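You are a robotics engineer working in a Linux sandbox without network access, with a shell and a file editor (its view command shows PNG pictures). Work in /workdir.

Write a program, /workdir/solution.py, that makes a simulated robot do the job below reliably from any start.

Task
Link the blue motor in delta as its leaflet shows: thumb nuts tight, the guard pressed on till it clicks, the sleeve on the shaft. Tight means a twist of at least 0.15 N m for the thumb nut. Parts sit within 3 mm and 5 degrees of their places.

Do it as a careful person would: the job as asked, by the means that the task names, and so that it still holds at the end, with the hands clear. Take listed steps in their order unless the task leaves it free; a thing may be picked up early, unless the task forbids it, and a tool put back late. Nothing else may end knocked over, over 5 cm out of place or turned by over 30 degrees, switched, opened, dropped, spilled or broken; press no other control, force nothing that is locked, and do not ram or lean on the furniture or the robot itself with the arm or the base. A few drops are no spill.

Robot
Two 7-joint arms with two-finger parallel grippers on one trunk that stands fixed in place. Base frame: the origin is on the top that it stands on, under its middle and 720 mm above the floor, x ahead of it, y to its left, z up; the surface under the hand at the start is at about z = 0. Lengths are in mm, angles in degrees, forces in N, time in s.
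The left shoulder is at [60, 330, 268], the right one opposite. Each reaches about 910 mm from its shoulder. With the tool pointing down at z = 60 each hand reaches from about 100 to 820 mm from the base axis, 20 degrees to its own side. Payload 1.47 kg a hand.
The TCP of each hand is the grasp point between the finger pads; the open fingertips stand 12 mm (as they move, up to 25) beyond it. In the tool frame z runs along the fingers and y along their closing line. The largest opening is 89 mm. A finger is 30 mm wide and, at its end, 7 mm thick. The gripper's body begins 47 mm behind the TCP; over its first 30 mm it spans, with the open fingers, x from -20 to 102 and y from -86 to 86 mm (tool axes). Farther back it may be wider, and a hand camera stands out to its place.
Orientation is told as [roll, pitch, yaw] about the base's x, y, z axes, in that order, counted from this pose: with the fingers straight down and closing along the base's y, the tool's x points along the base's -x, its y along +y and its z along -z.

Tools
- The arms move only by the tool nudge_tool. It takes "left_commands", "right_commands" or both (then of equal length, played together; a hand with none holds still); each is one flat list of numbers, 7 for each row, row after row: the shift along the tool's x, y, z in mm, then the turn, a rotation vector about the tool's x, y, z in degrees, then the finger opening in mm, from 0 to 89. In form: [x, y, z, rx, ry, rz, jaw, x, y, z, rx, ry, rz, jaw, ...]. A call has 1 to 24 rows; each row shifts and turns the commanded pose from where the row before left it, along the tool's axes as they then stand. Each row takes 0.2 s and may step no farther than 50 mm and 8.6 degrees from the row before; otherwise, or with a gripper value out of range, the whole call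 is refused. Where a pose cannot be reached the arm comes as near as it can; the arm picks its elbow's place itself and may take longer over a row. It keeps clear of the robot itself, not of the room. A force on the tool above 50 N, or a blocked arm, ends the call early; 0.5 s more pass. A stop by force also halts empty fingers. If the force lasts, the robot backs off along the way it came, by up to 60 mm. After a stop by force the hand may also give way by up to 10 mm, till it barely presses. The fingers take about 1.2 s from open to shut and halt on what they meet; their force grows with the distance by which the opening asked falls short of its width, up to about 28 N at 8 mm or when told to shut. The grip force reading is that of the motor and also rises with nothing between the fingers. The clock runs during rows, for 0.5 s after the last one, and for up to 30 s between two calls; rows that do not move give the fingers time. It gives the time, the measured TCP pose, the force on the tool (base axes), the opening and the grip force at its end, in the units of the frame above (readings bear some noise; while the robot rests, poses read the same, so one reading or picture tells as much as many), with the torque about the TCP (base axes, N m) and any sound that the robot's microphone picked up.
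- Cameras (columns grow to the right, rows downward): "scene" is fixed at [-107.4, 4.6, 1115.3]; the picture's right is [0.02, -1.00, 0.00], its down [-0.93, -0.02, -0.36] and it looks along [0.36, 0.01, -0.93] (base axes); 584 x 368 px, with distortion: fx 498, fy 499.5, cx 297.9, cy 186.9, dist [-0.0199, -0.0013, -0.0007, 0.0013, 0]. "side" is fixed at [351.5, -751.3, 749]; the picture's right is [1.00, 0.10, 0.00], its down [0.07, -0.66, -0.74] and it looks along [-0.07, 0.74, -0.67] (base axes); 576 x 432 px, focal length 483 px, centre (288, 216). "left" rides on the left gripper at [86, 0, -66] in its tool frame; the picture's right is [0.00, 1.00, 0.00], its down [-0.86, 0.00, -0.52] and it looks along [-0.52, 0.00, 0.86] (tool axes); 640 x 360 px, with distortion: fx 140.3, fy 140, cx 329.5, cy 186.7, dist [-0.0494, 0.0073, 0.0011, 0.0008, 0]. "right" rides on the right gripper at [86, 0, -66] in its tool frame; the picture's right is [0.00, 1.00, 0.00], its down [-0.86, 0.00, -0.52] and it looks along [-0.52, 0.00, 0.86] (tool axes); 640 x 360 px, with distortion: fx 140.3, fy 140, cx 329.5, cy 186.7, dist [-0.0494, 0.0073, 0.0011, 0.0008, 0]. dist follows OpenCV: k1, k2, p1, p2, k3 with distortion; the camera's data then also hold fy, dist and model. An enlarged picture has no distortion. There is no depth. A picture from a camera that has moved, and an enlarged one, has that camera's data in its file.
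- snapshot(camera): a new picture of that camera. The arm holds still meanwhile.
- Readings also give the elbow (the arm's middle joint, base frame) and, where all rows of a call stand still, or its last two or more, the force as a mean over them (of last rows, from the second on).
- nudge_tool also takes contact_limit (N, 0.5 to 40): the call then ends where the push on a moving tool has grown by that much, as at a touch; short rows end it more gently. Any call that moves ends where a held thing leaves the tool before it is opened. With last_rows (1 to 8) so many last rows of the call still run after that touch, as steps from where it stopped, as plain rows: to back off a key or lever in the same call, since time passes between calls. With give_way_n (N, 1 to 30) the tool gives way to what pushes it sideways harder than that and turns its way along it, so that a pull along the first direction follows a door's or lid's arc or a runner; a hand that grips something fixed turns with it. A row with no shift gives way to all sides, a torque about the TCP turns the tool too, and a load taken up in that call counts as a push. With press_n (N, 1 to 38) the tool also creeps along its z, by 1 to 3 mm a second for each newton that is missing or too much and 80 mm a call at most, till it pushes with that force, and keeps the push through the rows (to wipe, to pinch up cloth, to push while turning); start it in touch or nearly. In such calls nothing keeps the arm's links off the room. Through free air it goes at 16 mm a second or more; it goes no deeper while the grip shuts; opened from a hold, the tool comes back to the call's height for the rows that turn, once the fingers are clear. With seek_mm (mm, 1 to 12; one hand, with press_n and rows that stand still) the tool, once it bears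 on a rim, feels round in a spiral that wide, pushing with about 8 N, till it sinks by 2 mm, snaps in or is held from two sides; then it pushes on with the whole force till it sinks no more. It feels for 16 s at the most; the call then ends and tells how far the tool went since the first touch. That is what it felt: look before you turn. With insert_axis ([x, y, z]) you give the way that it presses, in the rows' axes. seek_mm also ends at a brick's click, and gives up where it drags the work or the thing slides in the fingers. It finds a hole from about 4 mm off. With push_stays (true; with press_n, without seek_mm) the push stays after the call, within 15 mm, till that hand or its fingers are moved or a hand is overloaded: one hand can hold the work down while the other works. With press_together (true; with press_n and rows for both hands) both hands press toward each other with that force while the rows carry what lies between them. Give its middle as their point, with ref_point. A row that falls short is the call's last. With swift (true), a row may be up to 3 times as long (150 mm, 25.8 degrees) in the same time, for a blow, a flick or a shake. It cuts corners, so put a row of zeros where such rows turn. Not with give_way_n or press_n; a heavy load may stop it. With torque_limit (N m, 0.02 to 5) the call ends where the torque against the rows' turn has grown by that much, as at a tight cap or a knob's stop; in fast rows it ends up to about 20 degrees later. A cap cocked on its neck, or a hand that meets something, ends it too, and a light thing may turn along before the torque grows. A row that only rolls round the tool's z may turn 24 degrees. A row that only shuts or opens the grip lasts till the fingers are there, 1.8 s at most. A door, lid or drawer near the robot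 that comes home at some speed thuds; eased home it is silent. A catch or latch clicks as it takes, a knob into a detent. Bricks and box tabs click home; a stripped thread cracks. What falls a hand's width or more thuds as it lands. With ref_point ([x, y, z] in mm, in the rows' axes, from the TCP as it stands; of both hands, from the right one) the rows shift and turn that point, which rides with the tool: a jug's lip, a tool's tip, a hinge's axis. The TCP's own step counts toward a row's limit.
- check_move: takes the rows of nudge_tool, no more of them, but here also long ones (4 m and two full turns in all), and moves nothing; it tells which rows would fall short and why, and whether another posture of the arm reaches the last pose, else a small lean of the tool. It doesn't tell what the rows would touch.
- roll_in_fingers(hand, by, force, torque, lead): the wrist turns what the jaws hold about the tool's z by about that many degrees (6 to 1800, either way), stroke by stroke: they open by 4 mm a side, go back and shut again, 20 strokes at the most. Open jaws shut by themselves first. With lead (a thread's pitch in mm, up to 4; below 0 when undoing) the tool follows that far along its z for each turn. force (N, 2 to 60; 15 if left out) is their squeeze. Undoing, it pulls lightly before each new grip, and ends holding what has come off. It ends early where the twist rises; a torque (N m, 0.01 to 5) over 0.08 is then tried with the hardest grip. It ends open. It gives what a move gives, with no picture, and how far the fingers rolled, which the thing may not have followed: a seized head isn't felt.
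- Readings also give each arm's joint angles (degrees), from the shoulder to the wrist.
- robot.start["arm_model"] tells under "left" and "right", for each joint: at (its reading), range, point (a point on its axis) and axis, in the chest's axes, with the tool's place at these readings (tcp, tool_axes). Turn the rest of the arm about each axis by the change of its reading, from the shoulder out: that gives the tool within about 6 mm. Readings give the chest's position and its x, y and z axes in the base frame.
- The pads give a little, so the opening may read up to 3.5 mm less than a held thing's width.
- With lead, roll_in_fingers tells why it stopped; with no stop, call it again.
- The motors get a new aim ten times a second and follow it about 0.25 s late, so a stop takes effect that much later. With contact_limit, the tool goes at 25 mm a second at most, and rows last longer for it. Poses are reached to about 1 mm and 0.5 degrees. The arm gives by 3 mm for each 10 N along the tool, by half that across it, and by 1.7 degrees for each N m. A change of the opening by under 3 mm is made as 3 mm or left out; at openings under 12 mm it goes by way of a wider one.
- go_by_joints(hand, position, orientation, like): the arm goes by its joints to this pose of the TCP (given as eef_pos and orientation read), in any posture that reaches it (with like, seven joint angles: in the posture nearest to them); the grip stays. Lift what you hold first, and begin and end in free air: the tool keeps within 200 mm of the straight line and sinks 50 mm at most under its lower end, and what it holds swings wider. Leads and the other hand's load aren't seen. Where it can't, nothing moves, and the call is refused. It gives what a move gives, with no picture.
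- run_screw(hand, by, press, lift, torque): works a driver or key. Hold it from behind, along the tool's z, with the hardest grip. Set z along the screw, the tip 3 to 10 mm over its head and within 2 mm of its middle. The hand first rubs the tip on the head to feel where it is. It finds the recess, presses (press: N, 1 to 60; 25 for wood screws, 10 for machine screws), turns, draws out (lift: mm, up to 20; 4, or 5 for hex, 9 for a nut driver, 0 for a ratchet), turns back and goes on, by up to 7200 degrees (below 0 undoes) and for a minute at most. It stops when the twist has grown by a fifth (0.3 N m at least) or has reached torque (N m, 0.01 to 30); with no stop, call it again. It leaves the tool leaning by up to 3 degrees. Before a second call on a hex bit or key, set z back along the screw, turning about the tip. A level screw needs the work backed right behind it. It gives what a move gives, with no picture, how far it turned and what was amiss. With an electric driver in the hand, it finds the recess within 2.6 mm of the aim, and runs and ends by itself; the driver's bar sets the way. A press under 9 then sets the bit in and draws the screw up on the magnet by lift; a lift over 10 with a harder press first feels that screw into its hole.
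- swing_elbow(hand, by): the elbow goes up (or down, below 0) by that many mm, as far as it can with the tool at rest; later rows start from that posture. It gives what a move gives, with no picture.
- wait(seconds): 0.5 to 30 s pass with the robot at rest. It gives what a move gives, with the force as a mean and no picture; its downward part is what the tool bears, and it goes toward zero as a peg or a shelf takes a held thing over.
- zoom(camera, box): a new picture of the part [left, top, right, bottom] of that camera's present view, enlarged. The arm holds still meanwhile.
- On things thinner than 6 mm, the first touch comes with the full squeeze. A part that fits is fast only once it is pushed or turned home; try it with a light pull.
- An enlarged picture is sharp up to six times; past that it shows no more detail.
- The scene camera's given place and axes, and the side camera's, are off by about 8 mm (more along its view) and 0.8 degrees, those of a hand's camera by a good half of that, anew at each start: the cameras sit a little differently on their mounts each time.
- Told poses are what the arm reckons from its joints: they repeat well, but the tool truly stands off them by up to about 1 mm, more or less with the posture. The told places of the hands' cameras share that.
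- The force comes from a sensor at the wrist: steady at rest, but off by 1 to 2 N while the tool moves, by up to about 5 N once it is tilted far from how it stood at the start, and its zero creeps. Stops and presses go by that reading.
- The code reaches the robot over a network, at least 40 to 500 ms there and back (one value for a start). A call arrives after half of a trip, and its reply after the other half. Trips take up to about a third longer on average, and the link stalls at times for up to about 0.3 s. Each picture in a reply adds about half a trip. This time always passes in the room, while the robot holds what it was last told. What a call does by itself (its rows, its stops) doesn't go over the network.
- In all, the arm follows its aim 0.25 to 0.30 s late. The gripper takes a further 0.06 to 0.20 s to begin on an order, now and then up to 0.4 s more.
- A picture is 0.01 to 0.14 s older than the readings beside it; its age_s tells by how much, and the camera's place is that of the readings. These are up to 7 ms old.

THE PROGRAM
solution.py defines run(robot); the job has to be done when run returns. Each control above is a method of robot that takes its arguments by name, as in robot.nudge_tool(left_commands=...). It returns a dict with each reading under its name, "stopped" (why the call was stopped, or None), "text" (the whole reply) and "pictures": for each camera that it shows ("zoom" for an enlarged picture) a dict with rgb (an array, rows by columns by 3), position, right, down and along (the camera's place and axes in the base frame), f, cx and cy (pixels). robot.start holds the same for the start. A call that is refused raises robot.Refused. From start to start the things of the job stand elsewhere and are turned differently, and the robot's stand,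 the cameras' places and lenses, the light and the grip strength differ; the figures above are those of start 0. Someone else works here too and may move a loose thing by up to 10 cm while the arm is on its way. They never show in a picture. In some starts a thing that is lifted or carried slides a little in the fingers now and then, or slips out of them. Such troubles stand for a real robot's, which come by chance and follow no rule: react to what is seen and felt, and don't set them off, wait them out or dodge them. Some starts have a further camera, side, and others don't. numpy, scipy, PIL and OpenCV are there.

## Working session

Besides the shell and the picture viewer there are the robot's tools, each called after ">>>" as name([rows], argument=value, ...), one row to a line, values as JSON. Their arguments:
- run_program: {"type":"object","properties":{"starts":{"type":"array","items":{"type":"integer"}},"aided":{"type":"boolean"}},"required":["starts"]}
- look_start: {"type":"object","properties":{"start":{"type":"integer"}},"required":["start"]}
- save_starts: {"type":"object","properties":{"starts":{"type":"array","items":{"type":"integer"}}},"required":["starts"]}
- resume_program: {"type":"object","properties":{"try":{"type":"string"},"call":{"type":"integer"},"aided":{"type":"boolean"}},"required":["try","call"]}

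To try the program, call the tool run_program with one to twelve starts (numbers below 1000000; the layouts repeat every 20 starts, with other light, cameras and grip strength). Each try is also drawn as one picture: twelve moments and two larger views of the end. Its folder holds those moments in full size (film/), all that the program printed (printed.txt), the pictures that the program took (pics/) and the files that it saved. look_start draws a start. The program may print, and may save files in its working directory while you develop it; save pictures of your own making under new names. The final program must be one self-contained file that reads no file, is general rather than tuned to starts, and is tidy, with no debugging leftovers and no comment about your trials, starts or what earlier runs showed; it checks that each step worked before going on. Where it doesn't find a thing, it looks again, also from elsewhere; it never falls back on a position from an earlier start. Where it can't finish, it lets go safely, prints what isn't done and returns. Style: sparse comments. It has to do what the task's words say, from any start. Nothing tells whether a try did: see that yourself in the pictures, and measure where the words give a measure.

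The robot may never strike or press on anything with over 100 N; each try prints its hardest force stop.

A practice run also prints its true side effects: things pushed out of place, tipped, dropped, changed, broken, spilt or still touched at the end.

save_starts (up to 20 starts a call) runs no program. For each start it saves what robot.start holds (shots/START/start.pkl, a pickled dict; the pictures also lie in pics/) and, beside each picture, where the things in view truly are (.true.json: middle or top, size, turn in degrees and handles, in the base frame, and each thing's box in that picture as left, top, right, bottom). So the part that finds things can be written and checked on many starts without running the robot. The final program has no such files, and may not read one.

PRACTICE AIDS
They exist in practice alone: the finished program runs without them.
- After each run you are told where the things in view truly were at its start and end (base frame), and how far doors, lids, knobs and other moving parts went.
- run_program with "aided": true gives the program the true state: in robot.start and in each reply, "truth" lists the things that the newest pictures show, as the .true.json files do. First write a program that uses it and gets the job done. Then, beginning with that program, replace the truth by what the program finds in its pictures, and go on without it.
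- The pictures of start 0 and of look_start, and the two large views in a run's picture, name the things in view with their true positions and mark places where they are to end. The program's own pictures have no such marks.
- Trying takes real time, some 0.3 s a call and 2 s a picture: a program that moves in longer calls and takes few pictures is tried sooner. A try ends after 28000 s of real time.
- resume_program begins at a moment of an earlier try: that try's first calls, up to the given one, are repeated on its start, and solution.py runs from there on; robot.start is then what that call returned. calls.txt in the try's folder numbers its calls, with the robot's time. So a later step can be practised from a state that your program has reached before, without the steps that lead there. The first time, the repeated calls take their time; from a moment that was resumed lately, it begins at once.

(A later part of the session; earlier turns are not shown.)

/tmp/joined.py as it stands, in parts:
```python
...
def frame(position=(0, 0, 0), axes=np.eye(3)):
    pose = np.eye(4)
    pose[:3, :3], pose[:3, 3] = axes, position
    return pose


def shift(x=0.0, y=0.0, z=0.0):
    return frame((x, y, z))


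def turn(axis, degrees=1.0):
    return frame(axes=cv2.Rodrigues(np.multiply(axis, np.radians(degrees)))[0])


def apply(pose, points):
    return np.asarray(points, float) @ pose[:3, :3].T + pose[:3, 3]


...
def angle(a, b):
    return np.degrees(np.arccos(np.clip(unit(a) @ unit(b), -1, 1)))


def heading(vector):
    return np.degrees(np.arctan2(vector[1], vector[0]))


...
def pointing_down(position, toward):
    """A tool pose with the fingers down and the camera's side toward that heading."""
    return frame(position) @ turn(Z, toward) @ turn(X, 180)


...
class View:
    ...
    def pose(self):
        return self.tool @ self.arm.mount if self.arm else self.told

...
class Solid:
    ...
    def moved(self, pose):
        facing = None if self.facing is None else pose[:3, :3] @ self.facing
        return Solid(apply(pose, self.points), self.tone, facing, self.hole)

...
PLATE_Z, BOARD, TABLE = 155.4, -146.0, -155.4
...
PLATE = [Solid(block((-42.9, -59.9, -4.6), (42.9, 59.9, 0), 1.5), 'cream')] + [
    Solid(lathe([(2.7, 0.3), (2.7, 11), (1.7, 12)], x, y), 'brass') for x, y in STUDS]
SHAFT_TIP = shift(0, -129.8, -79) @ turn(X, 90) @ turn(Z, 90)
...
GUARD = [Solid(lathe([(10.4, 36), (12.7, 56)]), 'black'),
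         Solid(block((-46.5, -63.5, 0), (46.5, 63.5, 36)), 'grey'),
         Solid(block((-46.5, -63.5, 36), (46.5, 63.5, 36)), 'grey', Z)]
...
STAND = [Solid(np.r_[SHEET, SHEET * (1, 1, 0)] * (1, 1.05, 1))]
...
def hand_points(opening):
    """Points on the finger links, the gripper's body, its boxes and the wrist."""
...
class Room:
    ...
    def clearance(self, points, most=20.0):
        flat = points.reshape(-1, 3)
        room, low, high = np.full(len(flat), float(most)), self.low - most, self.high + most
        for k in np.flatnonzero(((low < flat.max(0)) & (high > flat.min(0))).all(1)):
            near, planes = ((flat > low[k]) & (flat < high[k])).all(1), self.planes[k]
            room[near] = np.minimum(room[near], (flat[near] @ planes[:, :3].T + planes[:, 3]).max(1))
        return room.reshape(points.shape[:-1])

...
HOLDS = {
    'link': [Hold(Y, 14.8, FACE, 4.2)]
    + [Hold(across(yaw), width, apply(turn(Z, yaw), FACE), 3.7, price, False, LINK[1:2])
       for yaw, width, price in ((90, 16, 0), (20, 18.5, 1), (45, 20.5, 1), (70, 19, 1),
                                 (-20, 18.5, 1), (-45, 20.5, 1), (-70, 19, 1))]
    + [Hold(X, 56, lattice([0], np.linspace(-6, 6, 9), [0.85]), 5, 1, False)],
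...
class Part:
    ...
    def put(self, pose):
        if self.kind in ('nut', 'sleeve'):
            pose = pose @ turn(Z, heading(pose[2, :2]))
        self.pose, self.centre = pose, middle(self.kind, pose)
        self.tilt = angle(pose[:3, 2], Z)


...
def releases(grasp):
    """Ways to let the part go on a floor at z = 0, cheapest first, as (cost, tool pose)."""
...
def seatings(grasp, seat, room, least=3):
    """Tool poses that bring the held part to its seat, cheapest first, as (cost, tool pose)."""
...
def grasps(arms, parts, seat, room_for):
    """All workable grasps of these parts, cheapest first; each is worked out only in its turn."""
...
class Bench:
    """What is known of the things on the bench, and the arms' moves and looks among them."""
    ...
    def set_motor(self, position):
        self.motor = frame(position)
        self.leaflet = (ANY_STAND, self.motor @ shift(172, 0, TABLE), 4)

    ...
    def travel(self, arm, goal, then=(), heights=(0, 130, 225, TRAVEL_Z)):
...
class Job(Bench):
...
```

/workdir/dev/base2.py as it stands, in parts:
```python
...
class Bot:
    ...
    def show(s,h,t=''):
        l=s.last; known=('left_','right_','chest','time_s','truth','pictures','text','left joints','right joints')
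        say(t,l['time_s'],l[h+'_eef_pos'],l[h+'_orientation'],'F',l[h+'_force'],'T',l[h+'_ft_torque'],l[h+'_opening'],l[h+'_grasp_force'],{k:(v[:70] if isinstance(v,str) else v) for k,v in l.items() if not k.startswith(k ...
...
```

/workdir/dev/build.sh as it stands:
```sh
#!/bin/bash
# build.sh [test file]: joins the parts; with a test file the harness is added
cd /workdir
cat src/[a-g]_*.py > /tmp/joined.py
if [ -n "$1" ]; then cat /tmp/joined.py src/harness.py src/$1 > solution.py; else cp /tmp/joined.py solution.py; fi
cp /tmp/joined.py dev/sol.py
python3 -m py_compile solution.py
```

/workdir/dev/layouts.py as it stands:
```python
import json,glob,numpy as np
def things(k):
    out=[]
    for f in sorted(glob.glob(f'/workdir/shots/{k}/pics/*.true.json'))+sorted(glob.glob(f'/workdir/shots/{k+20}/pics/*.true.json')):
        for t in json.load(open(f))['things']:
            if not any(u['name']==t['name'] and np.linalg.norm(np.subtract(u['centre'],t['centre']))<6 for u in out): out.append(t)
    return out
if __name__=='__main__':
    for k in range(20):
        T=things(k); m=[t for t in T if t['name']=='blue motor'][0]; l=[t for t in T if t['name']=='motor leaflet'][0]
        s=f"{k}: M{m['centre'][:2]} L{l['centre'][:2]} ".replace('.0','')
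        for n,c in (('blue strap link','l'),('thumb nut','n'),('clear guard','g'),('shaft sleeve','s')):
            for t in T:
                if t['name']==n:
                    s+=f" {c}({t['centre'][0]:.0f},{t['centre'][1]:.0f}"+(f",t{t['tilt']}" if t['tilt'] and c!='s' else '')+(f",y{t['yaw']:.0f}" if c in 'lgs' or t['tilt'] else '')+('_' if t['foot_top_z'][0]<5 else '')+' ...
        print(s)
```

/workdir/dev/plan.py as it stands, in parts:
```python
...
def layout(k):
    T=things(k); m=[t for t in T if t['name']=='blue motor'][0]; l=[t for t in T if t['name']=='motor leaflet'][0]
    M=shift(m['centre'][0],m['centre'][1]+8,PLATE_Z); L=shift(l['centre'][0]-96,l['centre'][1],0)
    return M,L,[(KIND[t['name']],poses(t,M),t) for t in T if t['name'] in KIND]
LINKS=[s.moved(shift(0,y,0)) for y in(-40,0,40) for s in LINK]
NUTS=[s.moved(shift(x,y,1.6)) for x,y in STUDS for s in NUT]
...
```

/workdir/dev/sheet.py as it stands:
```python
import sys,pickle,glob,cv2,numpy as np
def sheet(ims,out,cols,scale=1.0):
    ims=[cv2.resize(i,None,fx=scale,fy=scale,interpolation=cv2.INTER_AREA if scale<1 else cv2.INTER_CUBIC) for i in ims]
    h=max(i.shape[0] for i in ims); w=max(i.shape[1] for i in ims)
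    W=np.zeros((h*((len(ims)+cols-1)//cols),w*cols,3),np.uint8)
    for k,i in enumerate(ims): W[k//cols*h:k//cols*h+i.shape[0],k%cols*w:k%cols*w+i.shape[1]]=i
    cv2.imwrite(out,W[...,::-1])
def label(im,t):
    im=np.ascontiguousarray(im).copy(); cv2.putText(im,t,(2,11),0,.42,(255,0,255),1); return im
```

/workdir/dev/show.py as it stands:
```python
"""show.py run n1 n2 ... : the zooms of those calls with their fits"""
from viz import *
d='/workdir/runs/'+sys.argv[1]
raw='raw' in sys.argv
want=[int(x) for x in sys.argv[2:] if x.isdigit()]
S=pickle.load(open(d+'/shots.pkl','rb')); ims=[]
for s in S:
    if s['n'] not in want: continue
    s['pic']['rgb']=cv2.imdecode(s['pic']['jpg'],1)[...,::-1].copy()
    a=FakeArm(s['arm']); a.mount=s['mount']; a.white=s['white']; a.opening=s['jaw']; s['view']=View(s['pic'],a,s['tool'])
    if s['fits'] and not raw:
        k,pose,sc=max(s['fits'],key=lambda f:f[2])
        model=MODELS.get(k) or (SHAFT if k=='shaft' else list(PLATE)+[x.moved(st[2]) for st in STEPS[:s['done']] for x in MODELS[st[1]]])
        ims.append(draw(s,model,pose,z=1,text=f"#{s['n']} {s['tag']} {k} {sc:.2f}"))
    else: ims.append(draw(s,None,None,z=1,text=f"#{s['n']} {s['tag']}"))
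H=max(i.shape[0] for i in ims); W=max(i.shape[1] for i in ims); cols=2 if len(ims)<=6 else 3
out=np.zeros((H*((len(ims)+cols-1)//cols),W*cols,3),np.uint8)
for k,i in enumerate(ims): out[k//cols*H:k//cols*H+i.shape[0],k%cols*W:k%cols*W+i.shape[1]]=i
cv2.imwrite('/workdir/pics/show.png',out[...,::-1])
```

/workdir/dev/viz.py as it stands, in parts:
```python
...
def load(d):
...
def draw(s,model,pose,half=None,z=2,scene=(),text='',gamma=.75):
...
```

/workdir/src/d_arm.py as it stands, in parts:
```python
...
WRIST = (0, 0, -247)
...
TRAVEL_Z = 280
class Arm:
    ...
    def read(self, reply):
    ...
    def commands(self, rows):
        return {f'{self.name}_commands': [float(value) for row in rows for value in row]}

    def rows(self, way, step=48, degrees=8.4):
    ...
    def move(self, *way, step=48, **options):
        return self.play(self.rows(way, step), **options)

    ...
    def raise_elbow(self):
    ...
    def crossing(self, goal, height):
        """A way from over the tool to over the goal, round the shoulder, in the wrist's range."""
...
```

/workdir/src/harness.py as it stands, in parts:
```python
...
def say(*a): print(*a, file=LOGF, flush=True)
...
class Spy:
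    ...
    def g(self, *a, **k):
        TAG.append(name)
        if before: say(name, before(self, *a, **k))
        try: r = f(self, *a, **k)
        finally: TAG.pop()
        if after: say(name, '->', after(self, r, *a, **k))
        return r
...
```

```bash
cd /workdir/dev; python3 layouts.py | cut -c1-330; cat plan.py; grep -n 'look_from' ../runs/018_start13/log.txt | head -12 | cut -c1-120; python3 - <<'E'
import pickle
for r in ('13','7'):
    S=pickle.load(open(f'/workdir/runs/018_start{r}/shots.pkl','rb')); print([s['n'] for s in S if s['tag']=='look_from'][:8])
E
```

```text
0: M[353, 52] L[616, 54]  l(236,-18,y-163) l(370,404,y176) l(296,335,y-90) n(232,81) n(401,-308) n(503,-328_) n(483,-156) n(360,-128) n(333,-317) g(410,285,y-90) s(296,-212,y89)
1: M[353, 2] L[620, -61]  l(242,0,y-124) l(379,351,y82) l(296,285,y-90) n(457,-295) n(371,-369) n(326,-157) n(476,15) n(346,-271) n(428,-369) g(452,244,y-105) s(296,-262,y87)
2: M[353, -48] L[621, -7]  l(235,-44,y118) l(373,278,y-96) l(296,235,y-90) n(250,-113) n(581,-289,t90,y53_) n(419,-318) n(465,-65) n(374,-288) n(480,-397) g(410,185,y-90) s(296,-312,y86)
3: M[353, 2] L[626, -82]  l(237,131,y-6) l(246,40,y17) l(296,285,y-90) n(249,-103) n(379,-212) n(445,-282) n(453,113) n(324,-337) n(354,-427,t90,y68_) g(410,235,y-90) s(296,-263,y87)
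4: M[253, 2] L[528, 0]  l(144,-39,y124) l(123,89,t28,y-22_) l(196,285,y-90) n(277,-181) n(149,28) n(199,-160) n(404,-182_) n(372,-369) n(117,-156_) g(311,258,y113) s(196,-263,y88)
5: M[253, -48] L[517, -120]  l(288,132,y-21) l(219,282,y36) l(196,235,y-90) n(379,-412) n(237,-270) n(138,-155) n(368,-126) n(306,-328) n(251,-433_) g(363,236,y-176) s(196,-313,y88)
6: M[253, -48] L[529, -9]  l(133,69,y160) l(203,326,t16,y-155_) l(196,235,y-90) n(132,-219) n(131,-184) n(246,-276) n(403,-178_) n(259,-373) n(208,-204) g(324,225,y39) s(196,-313,y89)
7: M[303, 102] L[567, 115]  l(172,142,t16,y60_) l(170,223,t90,y180_) l(203,467,y119) n(429,-159) n(297,-88) n(297,-45) n(396,-90) n(338,-94) n(330,-227) g(376,351,y35) s(246,-163,y86)
8: M[253, 2] L[516, 22]  l(254,360,y-169) l(217,229,y7) l(196,285,y-90) n(371,-353) n(288,-399,t90,y-9_) n(241,-395,t90,y-2_) n(293,-165) n(325,-331) n(279,-249) g(310,235,y-90) s(196,-263,y88)
9: M[253, -48] L[528, -50]  l(218,287,y-1) l(129,23,y-13) l(196,235,y-90) n(144,-146) n(237,-400) n(147,-201) n(419,54,t90,y-95_) n(218,-200) n(270,-232) g(323,214,y5) s(196,-313,y88)
10: M[253, 2] L[527, -26]  l(217,231,y-73) l(142,111,y166) l(196,285,y-90) n(227,-158) n(226,-381_) n(180,-149) n(350,43) n(302,-314) n(408,-390,t90,y45_) g(317,282,y-93) s(196,-263,y88)
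11: M[303, -48] L[579, -59]  l(169,73,t20,y27_) l(256,120,y26) l(246,235,y-90) n(207,-77) n(275,-358) n(435,-313) n(383,-234) n(240,-220) n(181,-184) g(387,210,y-132) s(246,-313,y88)
12: M[353, 2] L[628, 0]  l(236,-26,y14) l(256,164,y-83) l(295,354,y-138) n(351,-188) n(451,-361) n(499,-288_) n(465,-89) n(230,-122) n(411,-329) g(476,302,y-31) s(296,-263,y88)
13: M[253, 102] L[513, 138]  l(140,215,y4) l(196,335,y-90) l(184,407,y-166) n(138,52) n(226,-93) n(342,-254) n(360,36) n(100,-69,t90,y96_) n(386,-231) g(322,346,y73) s(196,-163,y88)
14: M[353, -198] L[624, -225]  l(361,-43,y112) l(316,173,t18,y1_) l(303,109,y-112) n(333,-424) n(458,-490) n(255,-273) n(511,-152,t90,y-73_) n(256,-350) n(329,-568) g(437,122,y138) s(296,-462,y87)
15: M[353, 2] L[628, -37]  l(233,18,y100) l(206,128,t90,y17_) l(261,369,y-75) n(518,-206,t90,y79_) n(361,-223) n(435,-381_) n(496,61_) n(182,-56,t180,y-108_) n(366,-267) g(414,291,y72) s(296,-262,y86)
16: M[253, 2] L[516, -1]  l(144,81,y17) l(200,193,y-149) l(199,272,y101) n(115,-89_) n(306,-271) n(419,-358,t90,y81_) n(356,65) n(354,-233) n(182,-169) g(364,317,y43) s(196,-263,y87)
17: M[253, -98] L[519, -192]  l(113,-12,t16,y27_) l(252,261,y39) l(196,185,y-90) n(129,-235) n(297,-373) n(246,-319) n(340,-286) n(132,-165) n(178,-262) g(322,150,y101) s(196,-363,y87)
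18: M[353, 2] L[617, 3]  l(220,76,t15,y-68_) l(296,235,y-90) l(296,285,y-90) n(237,-115) n(474,-261) n(322,-195) n(461,-71) n(416,-418,t180,y-35_) n(353,-300) g(413,266,y47) s(296,-263,y85)
19: M[303, -48] L[572, -166]  l(183,-176,y-45) l(246,185,y-90) l(246,235,y-90) n(355,-281) n(444,-431_) n(206,-83) n(436,-66) n(291,-220) n(420,-364) g(358,276,y-65) s(246,-313,y88)
exec(open('/workdir/dev/viz.py').read())
import time
from layouts import things
class PArm(Arm):
    def __init__(s,name): s.parked=False; s.name=name; s.side=1 if name=='left' else -1; s.shoulder=np.array([60,330*s.side,268.])
arms=[PArm('left'),PArm('right')]
def poses(t,M):
    """candidate poses from truth (sign of tilt guessed from the board)"""
    kind=KIND[t['name']]; c=np.array(t['centre']); tilt=t['tilt']; out=[]
    if kind=='link':
        R0=turn(Z,t['yaw']+90)
        Rs=[R0] if tilt==0 else [turn(Z,t['yaw']+90)@turn(X,s) for s in(90,-90)] if tilt==90 else [R0@turn(a,s*tilt) for s in (1,-1) for a in (X,Y)]
    elif kind=='guard': Rs=[turn(Z,t['yaw']+90)]
    elif kind=='sleeve': Rs=[turn(Z,t['yaw'])@turn(Y,-90)]
    else: Rs=[turn(X,tilt)] if tilt!=90 else [turn(Z,t['yaw'])@turn(Y,s) for s in (90,-90)]
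    for R in Rs:
        P=frame(c)@R@frame(-middle(kind,np.eye(4))); low=apply(P,corners(kind))[:,2].min()
        floor=0 if t['foot_top_z'][0]<5 else 9.4
        P=shift(z=floor-low+(.4 if kind=='sleeve' else 0))@P
        out.append(P)
    if kind=='link' and 0<tilt<90:
        out=[max(out,key=lambda P:Room([(GROUND[:1],M,0)]).clearance(apply(P,lattice(np.linspace(-28,28,15),(-7,0,7),[0]))).min())]
    return out
def layout(k):
    T=things(k); m=[t for t in T if t['name']=='blue motor'][0]; l=[t for t in T if t['name']=='motor leaflet'][0]
    M=shift(m['centre'][0],m['centre'][1]+8,PLATE_Z); L=shift(l['centre'][0]-96,l['centre'][1],0)
    return M,L,[(KIND[t['name']],poses(t,M),t) for t in T if t['name'] in KIND]
LINKS=[s.moved(shift(0,y,0)) for y in(-40,0,40) for s in LINK]
NUTS=[s.moved(shift(x,y,1.6)) for x,y in STUDS for s in NUT]
if __name__=='__main__':
  for k in ([int(a) for a in sys.argv[1:]] or range(20)):
    M,L,items=layout(k); parts=[Part(kind,P[0]) for kind,P,t in items]
    for (kind,Ps,t),part in zip(items,parts):
        mounted={'link':LINKS[:4]+LINKS[8:],'nut':LINKS+NUTS[:8]+NUTS[12:],'guard':LINKS+NUTS,'sleeve':[s.moved(shift(z=-5.8)) for s in GUARD]}[kind]
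        seat=M@{'link':shift(),'nut':shift(20,0,6),'guard':shift(z=-5.8),'sleeve':SHAFT_TIP@shift(z=-28.3)}[kind]
        def obs(p): return Room([(MOTOR,M,0),(GROUND,M,4.2*(kind=='sleeve')),(PLATE[:1]+mounted,M,0),(TRUNK,np.eye(4),3),(STAND,L,4)]+[(q.model,q.pose,1) for q in parts if q is not p and (q.kind in('guard','sleeve') or kind in('link','nut'))])
        for P in Ps:
            part.put(P); t0=time.time(); cost,g=next(grasps(arms,[part],seat,obs),(0,None)); dt=time.time()-t0
            if g is None: print(k,kind,t['centre'],t['tilt'],'NONE',round(dt,1)); continue
            S=seatings(g,seat,obs(part)); R=releases(g)
            if cost>1.6 or len(sys.argv)==2:
                print(k,kind,(np.array(t['centre'])-M[:3,3])[:2].round(),t['tilt'],g.arm.name[0],'hold',HOLDS[kind].index(g.hold),'cost %.1f'%cost,'z',g.tool[:3,2],'skew %d'%(90-abs(90-angle(g.found[:3,:3]@g.hold.axis,Y))),'room %.0f'%obs(part).clearance(apply(g.tool,hand_points(g.hold.opening))).min(),'wind %d'%g.arm.winding(g.tool),'pad',apply(g.held,g.hold.patch.mean(0))[::2].round(1),'seat' ,[round(float(c),1) for c,_ in S[:1]],'rel',[round(float(c),1) for c,_ in R[:2]],'%.1fs'%dt)
15:look_from (0, 320)
41:look_from -> guard[322, 346, 37]
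51:look_from (0, -320)
82:look_from -> guard[322, 346, 37] nut[136, 52, 21] nut[384, -231, 21] nut[361, 42, 12] nut[340, -254, 21] nut[224, -94
83:look_from (-135, 90)
92:look_from -> guard[322, 346, 37] nut[136, 52, 21] nut[384, -231, 21] nut[361, 42, 12] nut[340, -254, 21] nut[224, -94
93:look_from (135, 90)
100:look_from -> guard[322, 346, 37] nut[136, 52, 21] nut[384, -231, 21] nut[361, 42, 12] nut[340, -254, 21] nut[224, -9
101:look_from (-135, -130)
111:look_from -> guard[322, 346, 37] nut[136, 52, 21] nut[384, -231, 21] nut[361, 42, 12] nut[340, -254, 21] nut[224, -9
112:look_from (135, -130)
120:look_from -> guard[322, 346, 37] nut[136, 52, 21] nut[384, -231, 21] nut[361, 42, 12] nut[340, -254, 21] nut[224, -9
[28, 61, 85, 90, 95, 105, 138, 147]
[26, 64, 166, 181, 194, 200, 203, 211]
```

```bash
cd /workdir/dev; python3 show.py 018_start13 28 85 86 29; cp ../pics/show.png ../pics/a.png; python3 show.py 018_start7 26 40;  python3 -c "
import cv2,numpy as np
cv2.imwrite('/workdir/pics/show.png',np.vstack([cv2.imread('/workdir/pics/a.png'),cv2.imread('/workdir/pics/show.png')]))"; sed -n 15,41p ../runs/018_start13/log.txt | cut -c1-150 | grep -v guard
```

```text
look_from (0, 320)
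  #25 t=34.1 l n=0 [249.1, 87.6, 225.0] [0.0, -0.3, -117.5] F [-0.1, 0.0, 0.1] Tz 0.0 o 88.9 q 36 -34 14 147 8 66 107 ez 541 {'hand': 'left', 'by': 30
  #27 t=36.8 l n=9 [386.2, 343.9, 287.0] [0.0, 0.4, -90.0] F [-0.5, 0.0, 0.1] Tz 0.0 o 88.9 q 14 -31 -13 135 -7 75 95 ez 546  
find_leaflet -> [395.2  18.8  -0.3] z[-0.  0.  1.] x-8.2 True
examine -> #29 nut [438.3 356.5  11.2] tilt 0 x-1 merit 0.41
examine -> #30 nut [522.7 288.8  11.2] tilt 0 x-5 merit 0.30
examine -> #31 nut [317.3 340.5  20.6] tilt 0 x4 merit 0.33
examine -> #32 nut [452.1 256.9  11.2] tilt 180 x-10 merit 0.24
examine -> #33 sleeve [438.3 261.8  10.6] tilt 90 x17 merit 0.21
examine -> #33 nut [451.9 257.2  11.2] tilt 180 x-6 merit 0.25
examine -> #34 nut [454.4 317.1  11.2] tilt 0 x-1 merit 0.25
examine -> #35 nut [487.9 275.    9.9] tilt 90 x-105 merit 0.08
examine -> #36 nut [320.5 421.6  20.6] tilt 0 x3 merit 0.29
examine -> #37 nut [362.1 411.9  11.2] tilt 0 x1 merit 0.22
examine -> #38 nut [391.1 402.   11.2] tilt 0 x-3 merit 0.38
examine -> #39 nut [466.  353.5  11.2] tilt 0 x5 merit 0.35
```

View /workdir/pics/show.png

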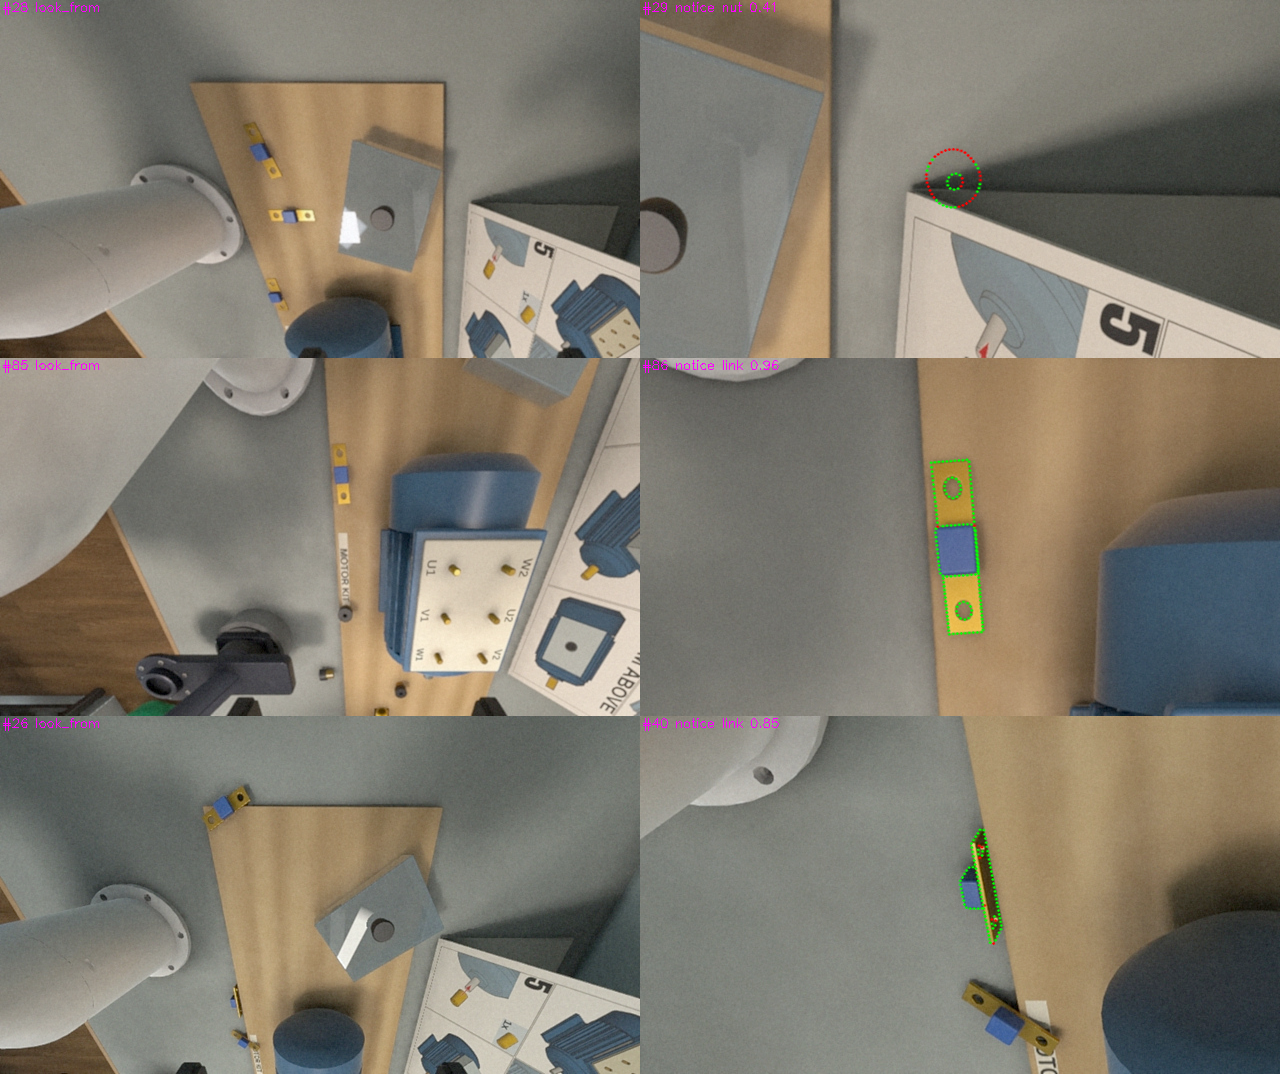

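```bash
cd /workdir/dev; python3 - <<'E'
s=open('plan.py').read()
s=s.replace("s.shoulder=np.array([60,330*s.side,268.])","s.shoulder=np.array([60,330*s.side,268.]); s.pose=pointing_down((300,200*s.side,280),0)")
s=s[:s.index("if __name__")]+'''
def bench(k,kind,part_list,M,L):
    b=Bench.__new__(Bench); b.motor=M; b.leaflet=(STAND,L,4); b.arms=arms
    b.assembly=list(PLATE)+{'link':LINKS[:4]+LINKS[8:],'nut':LINKS+NUTS[:8]+NUTS[12:],'guard':LINKS+NUTS,'sleeve':LINKS+NUTS+[s.moved(shift(z=-5.8)) for s in GUARD]}[kind]
    order=['link','nut','guard','sleeve']
    b.parts=[q for q in part_list if order.index(q.kind)>=order.index(kind)]
    return b
SEAT={'link':shift(),'nut':shift(20,0,1.6),'guard':shift(z=-5.8),'sleeve':SHAFT_TIP@shift(z=-28.3)}
def describe(cost,g,b,seat):
    room=b.room(g.part); S=seatings(g,seat,room,8); R=releases(g)
    return ' '.join(map(str,(g.arm.name[0],'hold',HOLDS[g.kind].index(g.hold),'cost %.1f'%cost,'z',g.tool[:3,2],'skew %d'%(90-abs(90-angle(g.found[:3,:3]@g.hold.axis,Y))),'room %.0f'%room.clearance(apply(g.tool,hand_points(g.hold.opening))).min(),'str %d'%norm(apply(g.tool,WRIST)-g.arm.shoulder),'seat',[round(float(c),1) for c,_ in S[:1]],'rel',[round(float(c),1) for c,_ in R[:2]])))
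if __name__=='__main__':
  for k in ([int(a) for a in sys.argv[1:]] or range(20)):
    M,L,items=layout(k); parts=[Part(kind,P[0]) for kind,P,t in items]
    for (kind,Ps,t),part in zip(items,parts):
        b=bench(k,kind,parts,M,L); seat=M@SEAT[kind]
        for P in Ps:
            part.put(P); t0=time.time(); G=list(itertools.islice(grasps(arms,[part],seat,b.room),1)); dt=time.time()-t0
            if not G: print(k,kind,t['centre'],t['tilt'],'NONE',round(dt,1)); continue
            if G[0][0]>3: print(k,kind,np.array(t['centre'],int)[:2],t['tilt'],describe(*G[0],b,seat),'%.1fs'%dt,flush=True)
        part.put(Ps[0])
'''
s=s.replace("L=shift(l['centre'][0]-96,l['centre'][1],0)","L=shift(*l['centre'][:2])@turn(Z,l['yaw']+90)@shift(-96.5)")
open('plan.py','w').write(s)
E
time python3 plan.py
```

```text
0 link [236 -18] 0 l hold 1 cost 4.4 z [ 0.  0. -1.] skew 0 room 13 str 389 seat [] rel [1.0, 1.4] 0.6s
2 nut [ 581 -289] 90 r hold 0 cost 6.6 z [ 0.13  0.17 -0.98] skew 0 room 20 str 490 seat [] rel [3.5] 0.4s
3 link [237 131] 0 l hold 0 cost 3.2 z [-0.02 -0.21 -0.98] skew 0 room 9 str 232 seat [0.4] rel [1.0, 2.0] 0.4s
3 link [246  40] 0 l hold 1 cost 4.6 z [ 0.2   0.06 -0.98] skew 0 room 18 str 334 seat [] rel [1.0, 1.4] 0.4s
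4 link [123  89] 28 l hold 2 cost 6.2 z [ 0.17  0.2  -0.97] skew 0 room 11 str 290 seat [] rel [1.5] 0.7s
4 link [196 285] 0 r hold 0 cost 3.0 z [ 0.  0. -1.] skew 0 room 14 str 630 seat [0.3] rel [1.0, 1.8] 0.3s
4 sleeve [ 196 -263] 90 l hold 0 cost 5.2 z [ 0.  0. -1.] skew 0 room 14 str 611 seat [] rel [1.0] 0.3s
5 sleeve [ 196 -313] 90 r hold 12 cost 5.8 z [-0.41  0.01 -0.91] skew 0 room 20 str 237 seat [] rel [1.0] 0.2s
6 link [133  69] 0 l hold 1 cost 4.5 z [ 0.  0. -1.] skew 0 room 13 str 269 seat [] rel [1.0, 1.4] 0.5s
6 link [203 326] 16 l hold 0 cost 4.1 z [-0.24  0.12 -0.96] skew 9 room 20 str 206 seat [0.7] rel [1.1] 0.4s
6 sleeve [ 196 -313] 90 r hold 12 cost 5.8 z [-0.41  0.01 -0.91] skew 0 room 20 str 237 seat [] rel [1.0] 0.3s
7 link [170 223] 90 r hold 1 cost 7.6 z [ 0.  0. -1.] skew 0 room 15 str 561 seat [] rel [2.0, 4.0] 0.2s
7 link [170 223] 90 r hold 8 cost 9.5 z [ 0.  0. -1.] skew 0 room 15 str 562 seat [] rel [4.0] 0.2s
8 link [196 285] 0 r hold 0 cost 3.0 z [ 0.  0. -1.] skew 0 room 14 str 630 seat [0.3] rel [1.0, 1.8] 0.3s
8 sleeve [ 196 -263] 90 l hold 0 cost 5.2 z [ 0.  0. -1.] skew 0 room 14 str 611 seat [] rel [1.0] 0.3s
8 nut [ 288 -399] 90 r hold 0 cost 3.9 z [-0.78  0.12 -0.62] skew 0 room 13 str 455 seat [0.8] rel [1.3, 3.6] 0.4s
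8 nut [ 288 -399] 90 r hold 0 cost 6.0 z [ 0.  0. -1.] skew 0 room 20 str 232 seat [] rel [3.5] 0.7s
8 nut [ 241 -395] 90 r hold 0 cost 3.7 z [-0.79  0.03 -0.62] skew 0 room 13 str 407 seat [0.8] rel [1.3, 3.6] 0.4s
8 nut [ 241 -395] 90 r hold 0 cost 6.3 z [-0.21  0.01 -0.98] skew 0 room 20 str 240 seat [] rel [3.5] 0.6s
9 link [129  23] 0 r hold 4 cost 5.5 z [ 0.  0. -1.] skew 0 room 11 str 358 seat [] rel [1.0, 1.6] 0.3s
9 sleeve [ 196 -313] 90 r hold 12 cost 5.8 z [-0.41  0.01 -0.91] skew 0 room 20 str 237 seat [] rel [1.0] 0.2s
9 nut [419  54] 90 l hold 12 cost 7.7 z [ 0.21 -0.02 -0.98] skew 0 room 14 str 403 seat [] rel [3.5] 0.2s
9 nut [419  54] 90 l hold 12 cost 7.7 z [ 0.21 -0.02 -0.98] skew 0 room 14 str 403 seat [] rel [3.5] 0.2s
10 link [142 111] 0 r hold 1 cost 5.1 z [ 0.2  -0.05 -0.98] skew 0 room 20 str 454 seat [] rel [1.0, 1.4] 0.4s
10 link [196 285] 0 r hold 0 cost 3.0 z [ 0.  0. -1.] skew 0 room 14 str 630 seat [0.3] rel [1.0, 1.8] 0.3s
10 sleeve [ 196 -263] 90 l hold 0 cost 5.2 z [ 0.  0. -1.] skew 0 room 14 str 611 seat [] rel [1.0] 0.3s
10 nut [ 408 -390] 90 r hold 0 cost 5.8 z [ 0. -0. -1.] skew 0 room 20 str 356 seat [] rel [3.5] 0.6s
11 sleeve [ 246 -313] 90 r hold 0 cost 3.3 z [ 0.01  0.41 -0.91] skew 0 room 20 str 203 seat [0.7] rel [1.0] 0.3s
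12 link [236 -26] 0 l hold 1 cost 4.6 z [ 0.2   0.05 -0.98] skew 0 room 20 str 389 seat [] rel [1.0, 1.4] 0.5s
13 link [140 215] 0 r hold 1 cost 7.4 z [ 0.  0. -1.] skew 0 room 4 str 550 seat [] rel [1.0, 1.4] 0.4s
13 link [196 335] 0 l hold 0 cost 4.8 z [-0.57  0.   -0.82] skew 0 room 13 str 285 seat [0.7] rel [1.1, 2.0] 0.3s
13 link [184 407] 0 l hold 0 cost 3.4 z [ 0.1  -0.39 -0.91] skew 0 room 16 str 202 seat [0.6] rel [1.0, 1.9] 0.4s
13 sleeve [ 196 -163] 90 r hold 0 cost 3.7 z [ 0.  0. -1.] skew 0 room 20 str 211 seat [] rel [1.0] 0.3s
13 nut [100 -69] 90 l hold 0 cost 6.6 z [-0.02  0.21 -0.98] skew 0 room 12 str 451 seat [] rel [3.5] 0.5s
13 nut [100 -69] 90 l hold 0 cost 6.5 z [-0.02  0.21 -0.98] skew 0 room 16 str 462 seat [] rel [3.5] 0.5s
14 link [361 -43] 0 r hold 1 cost 5.9 z [ 0.15 -0.38 -0.91] skew 0 room 16 str 463 seat [] rel [1.0, 1.4] 0.5s
14 nut [ 511 -152] 90 r hold 12 cost 9.9 z [-0.2  -0.06 -0.98] skew 0 room 10 str 532 seat [] rel [3.5] 0.2s
14 nut [ 511 -152] 90 r hold 12 cost 9.9 z [-0.2  -0.06 -0.98] skew 0 room 10 str 532 seat [] rel [3.5] 0.2s
15 link [206 128] 90 l hold 1 cost 7.5 z [ 0. -0. -1.] skew 0 room 20 str 248 seat [] rel [4.0] 0.5s
15 link [206 128] 90 l hold 1 cost 6.4 z [ 0.2   0.06 -0.98] skew 0 room 20 str 236 seat [] rel [1.8, 2.0] 0.4s
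15 nut [ 518 -206] 90 r hold 12 cost 7.2 z [ 0.  0. -1.] skew 0 room 20 str 467 seat [] rel [3.5] 0.3s
15 nut [ 518 -206] 90 r hold 12 cost 7.2 z [-0. -0. -1.] skew 0 room 20 str 467 seat [] rel [3.5] 0.3s
15 nut [182 -56] 180 r hold 10 cost 9.8 z [-0.42  0.73 -0.53] skew 0 room 13 str 269 seat [] rel [4.5, 7.1] 1.4s
16 link [144  81] 0 l hold 1 cost 6.2 z [ 0.  0. -1.] skew 0 room 6 str 263 seat [] rel [1.0, 1.4] 0.4s
16 sleeve [ 196 -263] 90 l hold 0 cost 5.2 z [ 0.  0. -1.] skew 0 room 14 str 611 seat [] rel [1.0] 0.3s
16 nut [ 419 -358] 90 r hold 0 cost 5.9 z [ 0. -0. -1.] skew 0 room 20 str 360 seat [] rel [3.5] 0.7s
17 link [113 -12] 16 r hold 1 cost 6.1 z [-0.25 -0.41 -0.88] skew 0 room 15 str 441 seat [] rel [1.0, 1.4] 0.5s
17 sleeve [ 196 -363] 90 r hold 0 cost 4.9 z [ 0.02  0.41 -0.91] skew 0 room 8 str 195 seat [1.1] rel [1.0] 0.2s
18 nut [ 416 -418] 180 r hold 0 cost 9.7 z [ 0.   -0.85 -0.53] skew 0 room 15 str 395 seat [] rel [4.5, 7.1] 1.3s
19 sleeve [ 246 -313] 90 r hold 0 cost 3.3 z [ 0.01  0.41 -0.91] skew 0 room 20 str 203 seat [0.7] rel [1.0] 0.3s
real	1m28.148s
user	1m28.225s
sys	0m0.088s
```

```bash
cd /workdir; cat > src/t_reach.py <<'E'
def _explore(self):
    L, R = self.arms
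    for arm in self.arms: arm.move(frame((*arm.aim[:2, 3], TRAVEL_Z + 10), arm.aim[:3, :3]))
    def ok(arm, tool):
        way = arm.crossing(tool, 280)
        r = self.robot._r.check_move(**arm.commands(arm.rows([*way, tool], 1000, 170)))
        t = r.get(f'{arm.name} hand would fall short')
        if not t: return '.'
        return 'o' if 'other arm' in t else 'j' if 'at its end' in t else 's'
    self.set_motor((253, 110, PLATE_Z))
    R.jaw = L.jaw = 26
    self.park(L); self.travel(R, pointing_down((250, 0, 290), 90))
    for park in (pointing_down((150, 600, 290), 20), pointing_down((150, 760, 290), 20), pointing_down((330, 640, 290), 20), pointing_down((0, 640, 290), 60)):
        self.travel(L, park, heights=[280]); L.raise_elbow()
        say('PARK', park[:3, 3], L.pose[:3, 3], 'elbow', L.elbow)
        for p in ((140, 215), (170, 223), (115, 190), (196, 300)):
            say(p, ' '.join(''.join(ok(R, shift(*p, 35) @ turn(X, lean) @ pointing_down((0, 0, 0), yaw)) for yaw in (0, 90, 180)) for lean in (-12, 0, 12)))
    self.park(R); self.travel(L, pointing_down((300, 150, 290), 0))
    for p in ((140, 215), (170, 223), (115, 190)):
        for yaw in (180, 0, -90):
            say('left', p, yaw, ' '.join(''.join(ok(L, shift(*p, 35) @ turn(X, a) @ turn(Y, b) @ pointing_down((0, 0, 0), yaw)) + str(int(norm(apply(shift(*p, 35) @ turn(X, a) @ turn(Y, b), (0, 0, 247)) - L.shoulder))) for b in (0, 8)) for a in (0, 5, 10, 15, 20)))
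    self.steps = []
Job.work = _explore
Job.stand_clear = lambda self: None
E
dev/build.sh t_reach.py
```

```text
(no output)
```

>>> run_program(starts=[13], aided=true)

```text
start 13: the program ran to its end; ended at 48 s after 256 calls; force stops 0; side effects: none; picture: runs/019_start13/film.png
truly, at the start (base frame, mm): blue strap link middle [140.0, 215.0, 15.0], turned 4.0 degrees; blue strap link middle [196.0, 335.0, 15.0], turned -90.0 degrees; blue strap link middle [184.0, 407.0, 15.0], turned -166.0 degrees; shaft sleeve middle [196.0, -163.0, 21.0], turned 88.0 degrees; thumb nut middle [138.0, 52.0, 21.0], turned -101.0 degrees; thumb nut middle [226.0, -93.0, 21.0], turned 159.0 degrees; thumb nut middle [342.0, -254.0, 21.0], turned -138.0 degrees; thumb nut middle [360.0, 36.0, 21.0], turned 79.0 degrees; thumb nut middle [100.0, -69.0, 10.0], turned 96.0 degrees; thumb nut middle [386.0, -231.0, 21.0], turned -16.0 degrees; clear guard middle [322.0, 346.0, 39.0], turned 73.0 degrees; motor leaflet middle [513.0, 138.0, 133.0], turned -91.0 degrees; blue motor middle [253.0, 102.0, 89.0], turned -90.0 degrees; links middle [330.0, -72.0, 717.0], turned 0.0 degrees; spares board middle [322.0, -150.0, 705.0], turned -90.0 degrees; motor kit board middle [258.0, 100.0, 7.0], turned -90.0 degrees
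truly, at the end (base frame, mm): blue strap link middle [140.0, 215.0, 15.0], turned 4.0 degrees; blue strap link middle [196.0, 335.0, 15.0], turned -90.0 degrees; blue strap link middle [184.0, 407.0, 15.0], turned -166.0 degrees; shaft sleeve middle [196.0, -163.0, 21.0], turned 88.0 degrees; thumb nut middle [138.0, 52.0, 21.0], turned -101.0 degrees; thumb nut middle [226.0, -93.0, 21.0], turned 159.0 degrees; thumb nut middle [342.0, -254.0, 21.0], turned -138.0 degrees; thumb nut middle [360.0, 36.0, 21.0], turned 79.0 degrees; thumb nut middle [100.0, -69.0, 10.0], turned 96.0 degrees; thumb nut middle [386.0, -231.0, 21.0], turned -16.0 degrees; clear guard middle [322.0, 346.0, 39.0], turned 73.0 degrees; blue motor middle [253.0, 102.0, 89.0], turned -90.0 degrees; motor leaflet middle [513.0, 138.0, 133.0], turned -91.0 degrees; motor kit board middle [258.0, 100.0, 7.0], turned -90.0 degrees
Done: the motor is linked in delta, with guard and sleeve on.
```

```bash
cd /workdir; grep -v '^  #' runs/019_start13/log.txt; python3 - <<'E'
import pickle
s=pickle.load(open('/workdir/shots/13/start.pkl','rb'))
import pprint; pprint.pprint(s['arm_model']['right'],width=200,compact=True)
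E
```

```text
PARK [150. 600. 290.] [150.1 599.8 290.3] elbow [-41.1 218.  525.1]
(140, 215) ooo ooo ooo
(170, 223) ooo ooo ooo
(115, 190) ooo ooo ooo
(196, 300) soo ooo ooo
PARK [150. 760. 290.] [149.5 760.9 290. ] elbow [ 45.  348.1 565.1]
(140, 215) ooo ooo ooo
(170, 223) ooo ooo ooo
(115, 190) ooo ooo ooo
(196, 300) ooo ooo ooo
PARK [330. 640. 290.] [330.2 639.  289.2] elbow [ 42.  326.1 564.9]
(140, 215) ooo ooo ooo
(170, 223) ooo ooo ooo
(115, 190) ooo ooo ooo
(196, 300) ooo ooo ooo
PARK [  0. 640. 290.] [  0.3 641.1 289.9] elbow [  3.9 213.1 536. ]
(140, 215) ooo ooo ooo
(170, 223) ooo ooo ooo
(115, 190) ooo ooo ooo
(196, 300) ooo ooo ooo
left (140, 215) 180 j140j162 j158.178 .177.194 .196.211 .214.229
left (140, 215) 0 j140j162 j158.178 .177.194 .196.211 .214.229
left (140, 215) -90 j140j162 j158.178 .177.194 .196.211 .214.229
left (170, 223) 180 j154.180 s169.193 .186.207 .203.223 .220.239
left (170, 223) 0 j154.180 j169.193 .186.207 .203.223 .220.239
left (170, 223) -90 j154.180 j169.193 .186.207 .203.223 .220.239
left (115, 190) 180 j151j166 s171.184 .191.203 .211.222 .231.240
left (115, 190) 0 j151j166 s171.184 .191.203 .211.222 .231.240
left (115, 190) -90 j151j166 s171.184 .191.203 .211.222 .231.240
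END real=74 cpu=1
{'at': [29.4, 9.49, 11.6, 85.61, -1.92, 85.03, -138.99],
 'axis': [[0.0, 0.0, 1.0], [-0.4909, 0.8712, 0.0], [0.1437, 0.081, 0.9863], [-0.6537, 0.7561, 0.0332], [0.7518, 0.6538, -0.0856], [-0.6562, 0.7546, -0.0002], [0.0009, 0.0005, -1.0]],
 'point': [[60.0, -330.0, 0.0], [60.0, -330.0, 0.0], [102.1, -306.3, 289.0], [141.1, -272.2, 280.5], [405.3, -45.9, 328.4], [405.3, -45.9, 328.4], [462.8, 4.1, 231.5]],
 'range': [[-175.0, 175.0], [-116.0, 118.0], [-175.0, 175.0], [-3.0, 181.0], [-175.0, 175.0], [-95.0, 178.0], [-175.0, 175.0]],
 'slides': [False, False, False, False, False, False, False],
 'tcp': [462.9, 4.1, 81.7],
 'tool_axes': [[-1.0, 0.0, -0.0009], [0.0, 1.0, 0.0005], [0.0009, 0.0005, -1.0]]}
```

```bash
cd /workdir/dev; cat > cal.py <<'E'
from viz import *
def cal_shots(run):
    S,_=load('/workdir/runs/'+run); out={}
    for s in S:
        if s['tag']=='calibrate': out.setdefault(s['arm'],[]).append(s)
    m=[t for s in S for t in (s['truth'] or []) if t['name']=='blue motor'][0]
    return out,shift(m['centre'][0],m['centre'][1]+8,PLATE_Z),S
if __name__=='__main__':
    ims=[]
    for run in sys.argv[1:]:
        C,M,S=cal_shots(run)
        for s in C['left'][:5]:
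            print(run,s['n'],[(P[:3,3].round(1).tolist(),round(heading(P[:3,0]),1),round(float(sc),2)) for _,P,sc in s['fits']])
            k,P,sc=s['fits'][0]; ims.append(draw(s,PLATE,P,z=1,text=f"{run} #{s['n']} {sc:.2f}"))
        ims.append(ims[-1]*0)
    cv2.imwrite('/workdir/pics/show.png',np.vstack([np.hstack(ims[i:i+3]) for i in range(0,len(ims),3)])[...,::-1])
E
python3 cal.py 018_start4 018_start6
```

```text
018_start4 10 [([253.2, 10.9, 159.9], np.float64(0.2), 0.98), ([253.7, 10.8, 155.6], np.float64(-2.4), 0.98)]
018_start4 13 [([252.4, 12.1, 159.5], np.float64(0.2), 0.98), ([252.6, 10.9, 155.3], np.float64(-2.2), 0.98)]
018_start4 16 [([254.5, 7.8, 159.8], np.float64(0.0), 0.95), ([253.9, 10.0, 156.1], np.float64(-2.4), 0.95)]
018_start4 19 [([253.4, 8.5, 159.4], np.float64(-0.1), 0.98), ([253.3, 10.8, 155.7], np.float64(-2.7), 0.98)]
018_start4 22 [([254.0, 10.4, 159.9], np.float64(0.2), 0.97), ([253.2, 10.7, 155.6], np.float64(-2.4), 0.97)]
018_start6 10 [([253.3, -39.6, 154.9], np.float64(0.3), 0.96), ([252.6, -40.0, 156.0], np.float64(-1.8), 0.96)]
018_start6 13 [([252.0, -39.6, 154.5], np.float64(0.2), 0.97), ([252.0, -39.9, 155.8], np.float64(-1.8), 0.97)]
018_start6 16 [([252.3, -39.4, 155.4], np.float64(0.0), 0.93), ([252.6, -40.4, 156.2], np.float64(-1.8), 0.93)]
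018_start6 19 [([252.3, -39.4, 155.1], np.float64(-0.1), 0.96), ([252.5, -40.1, 156.0], np.float64(-2.1), 0.96)]
018_start6 22 [([252.3, -40.3, 154.4], np.float64(0.3), 0.95), ([252.3, -40.2, 155.6], np.float64(-1.8), 0.96)]
```

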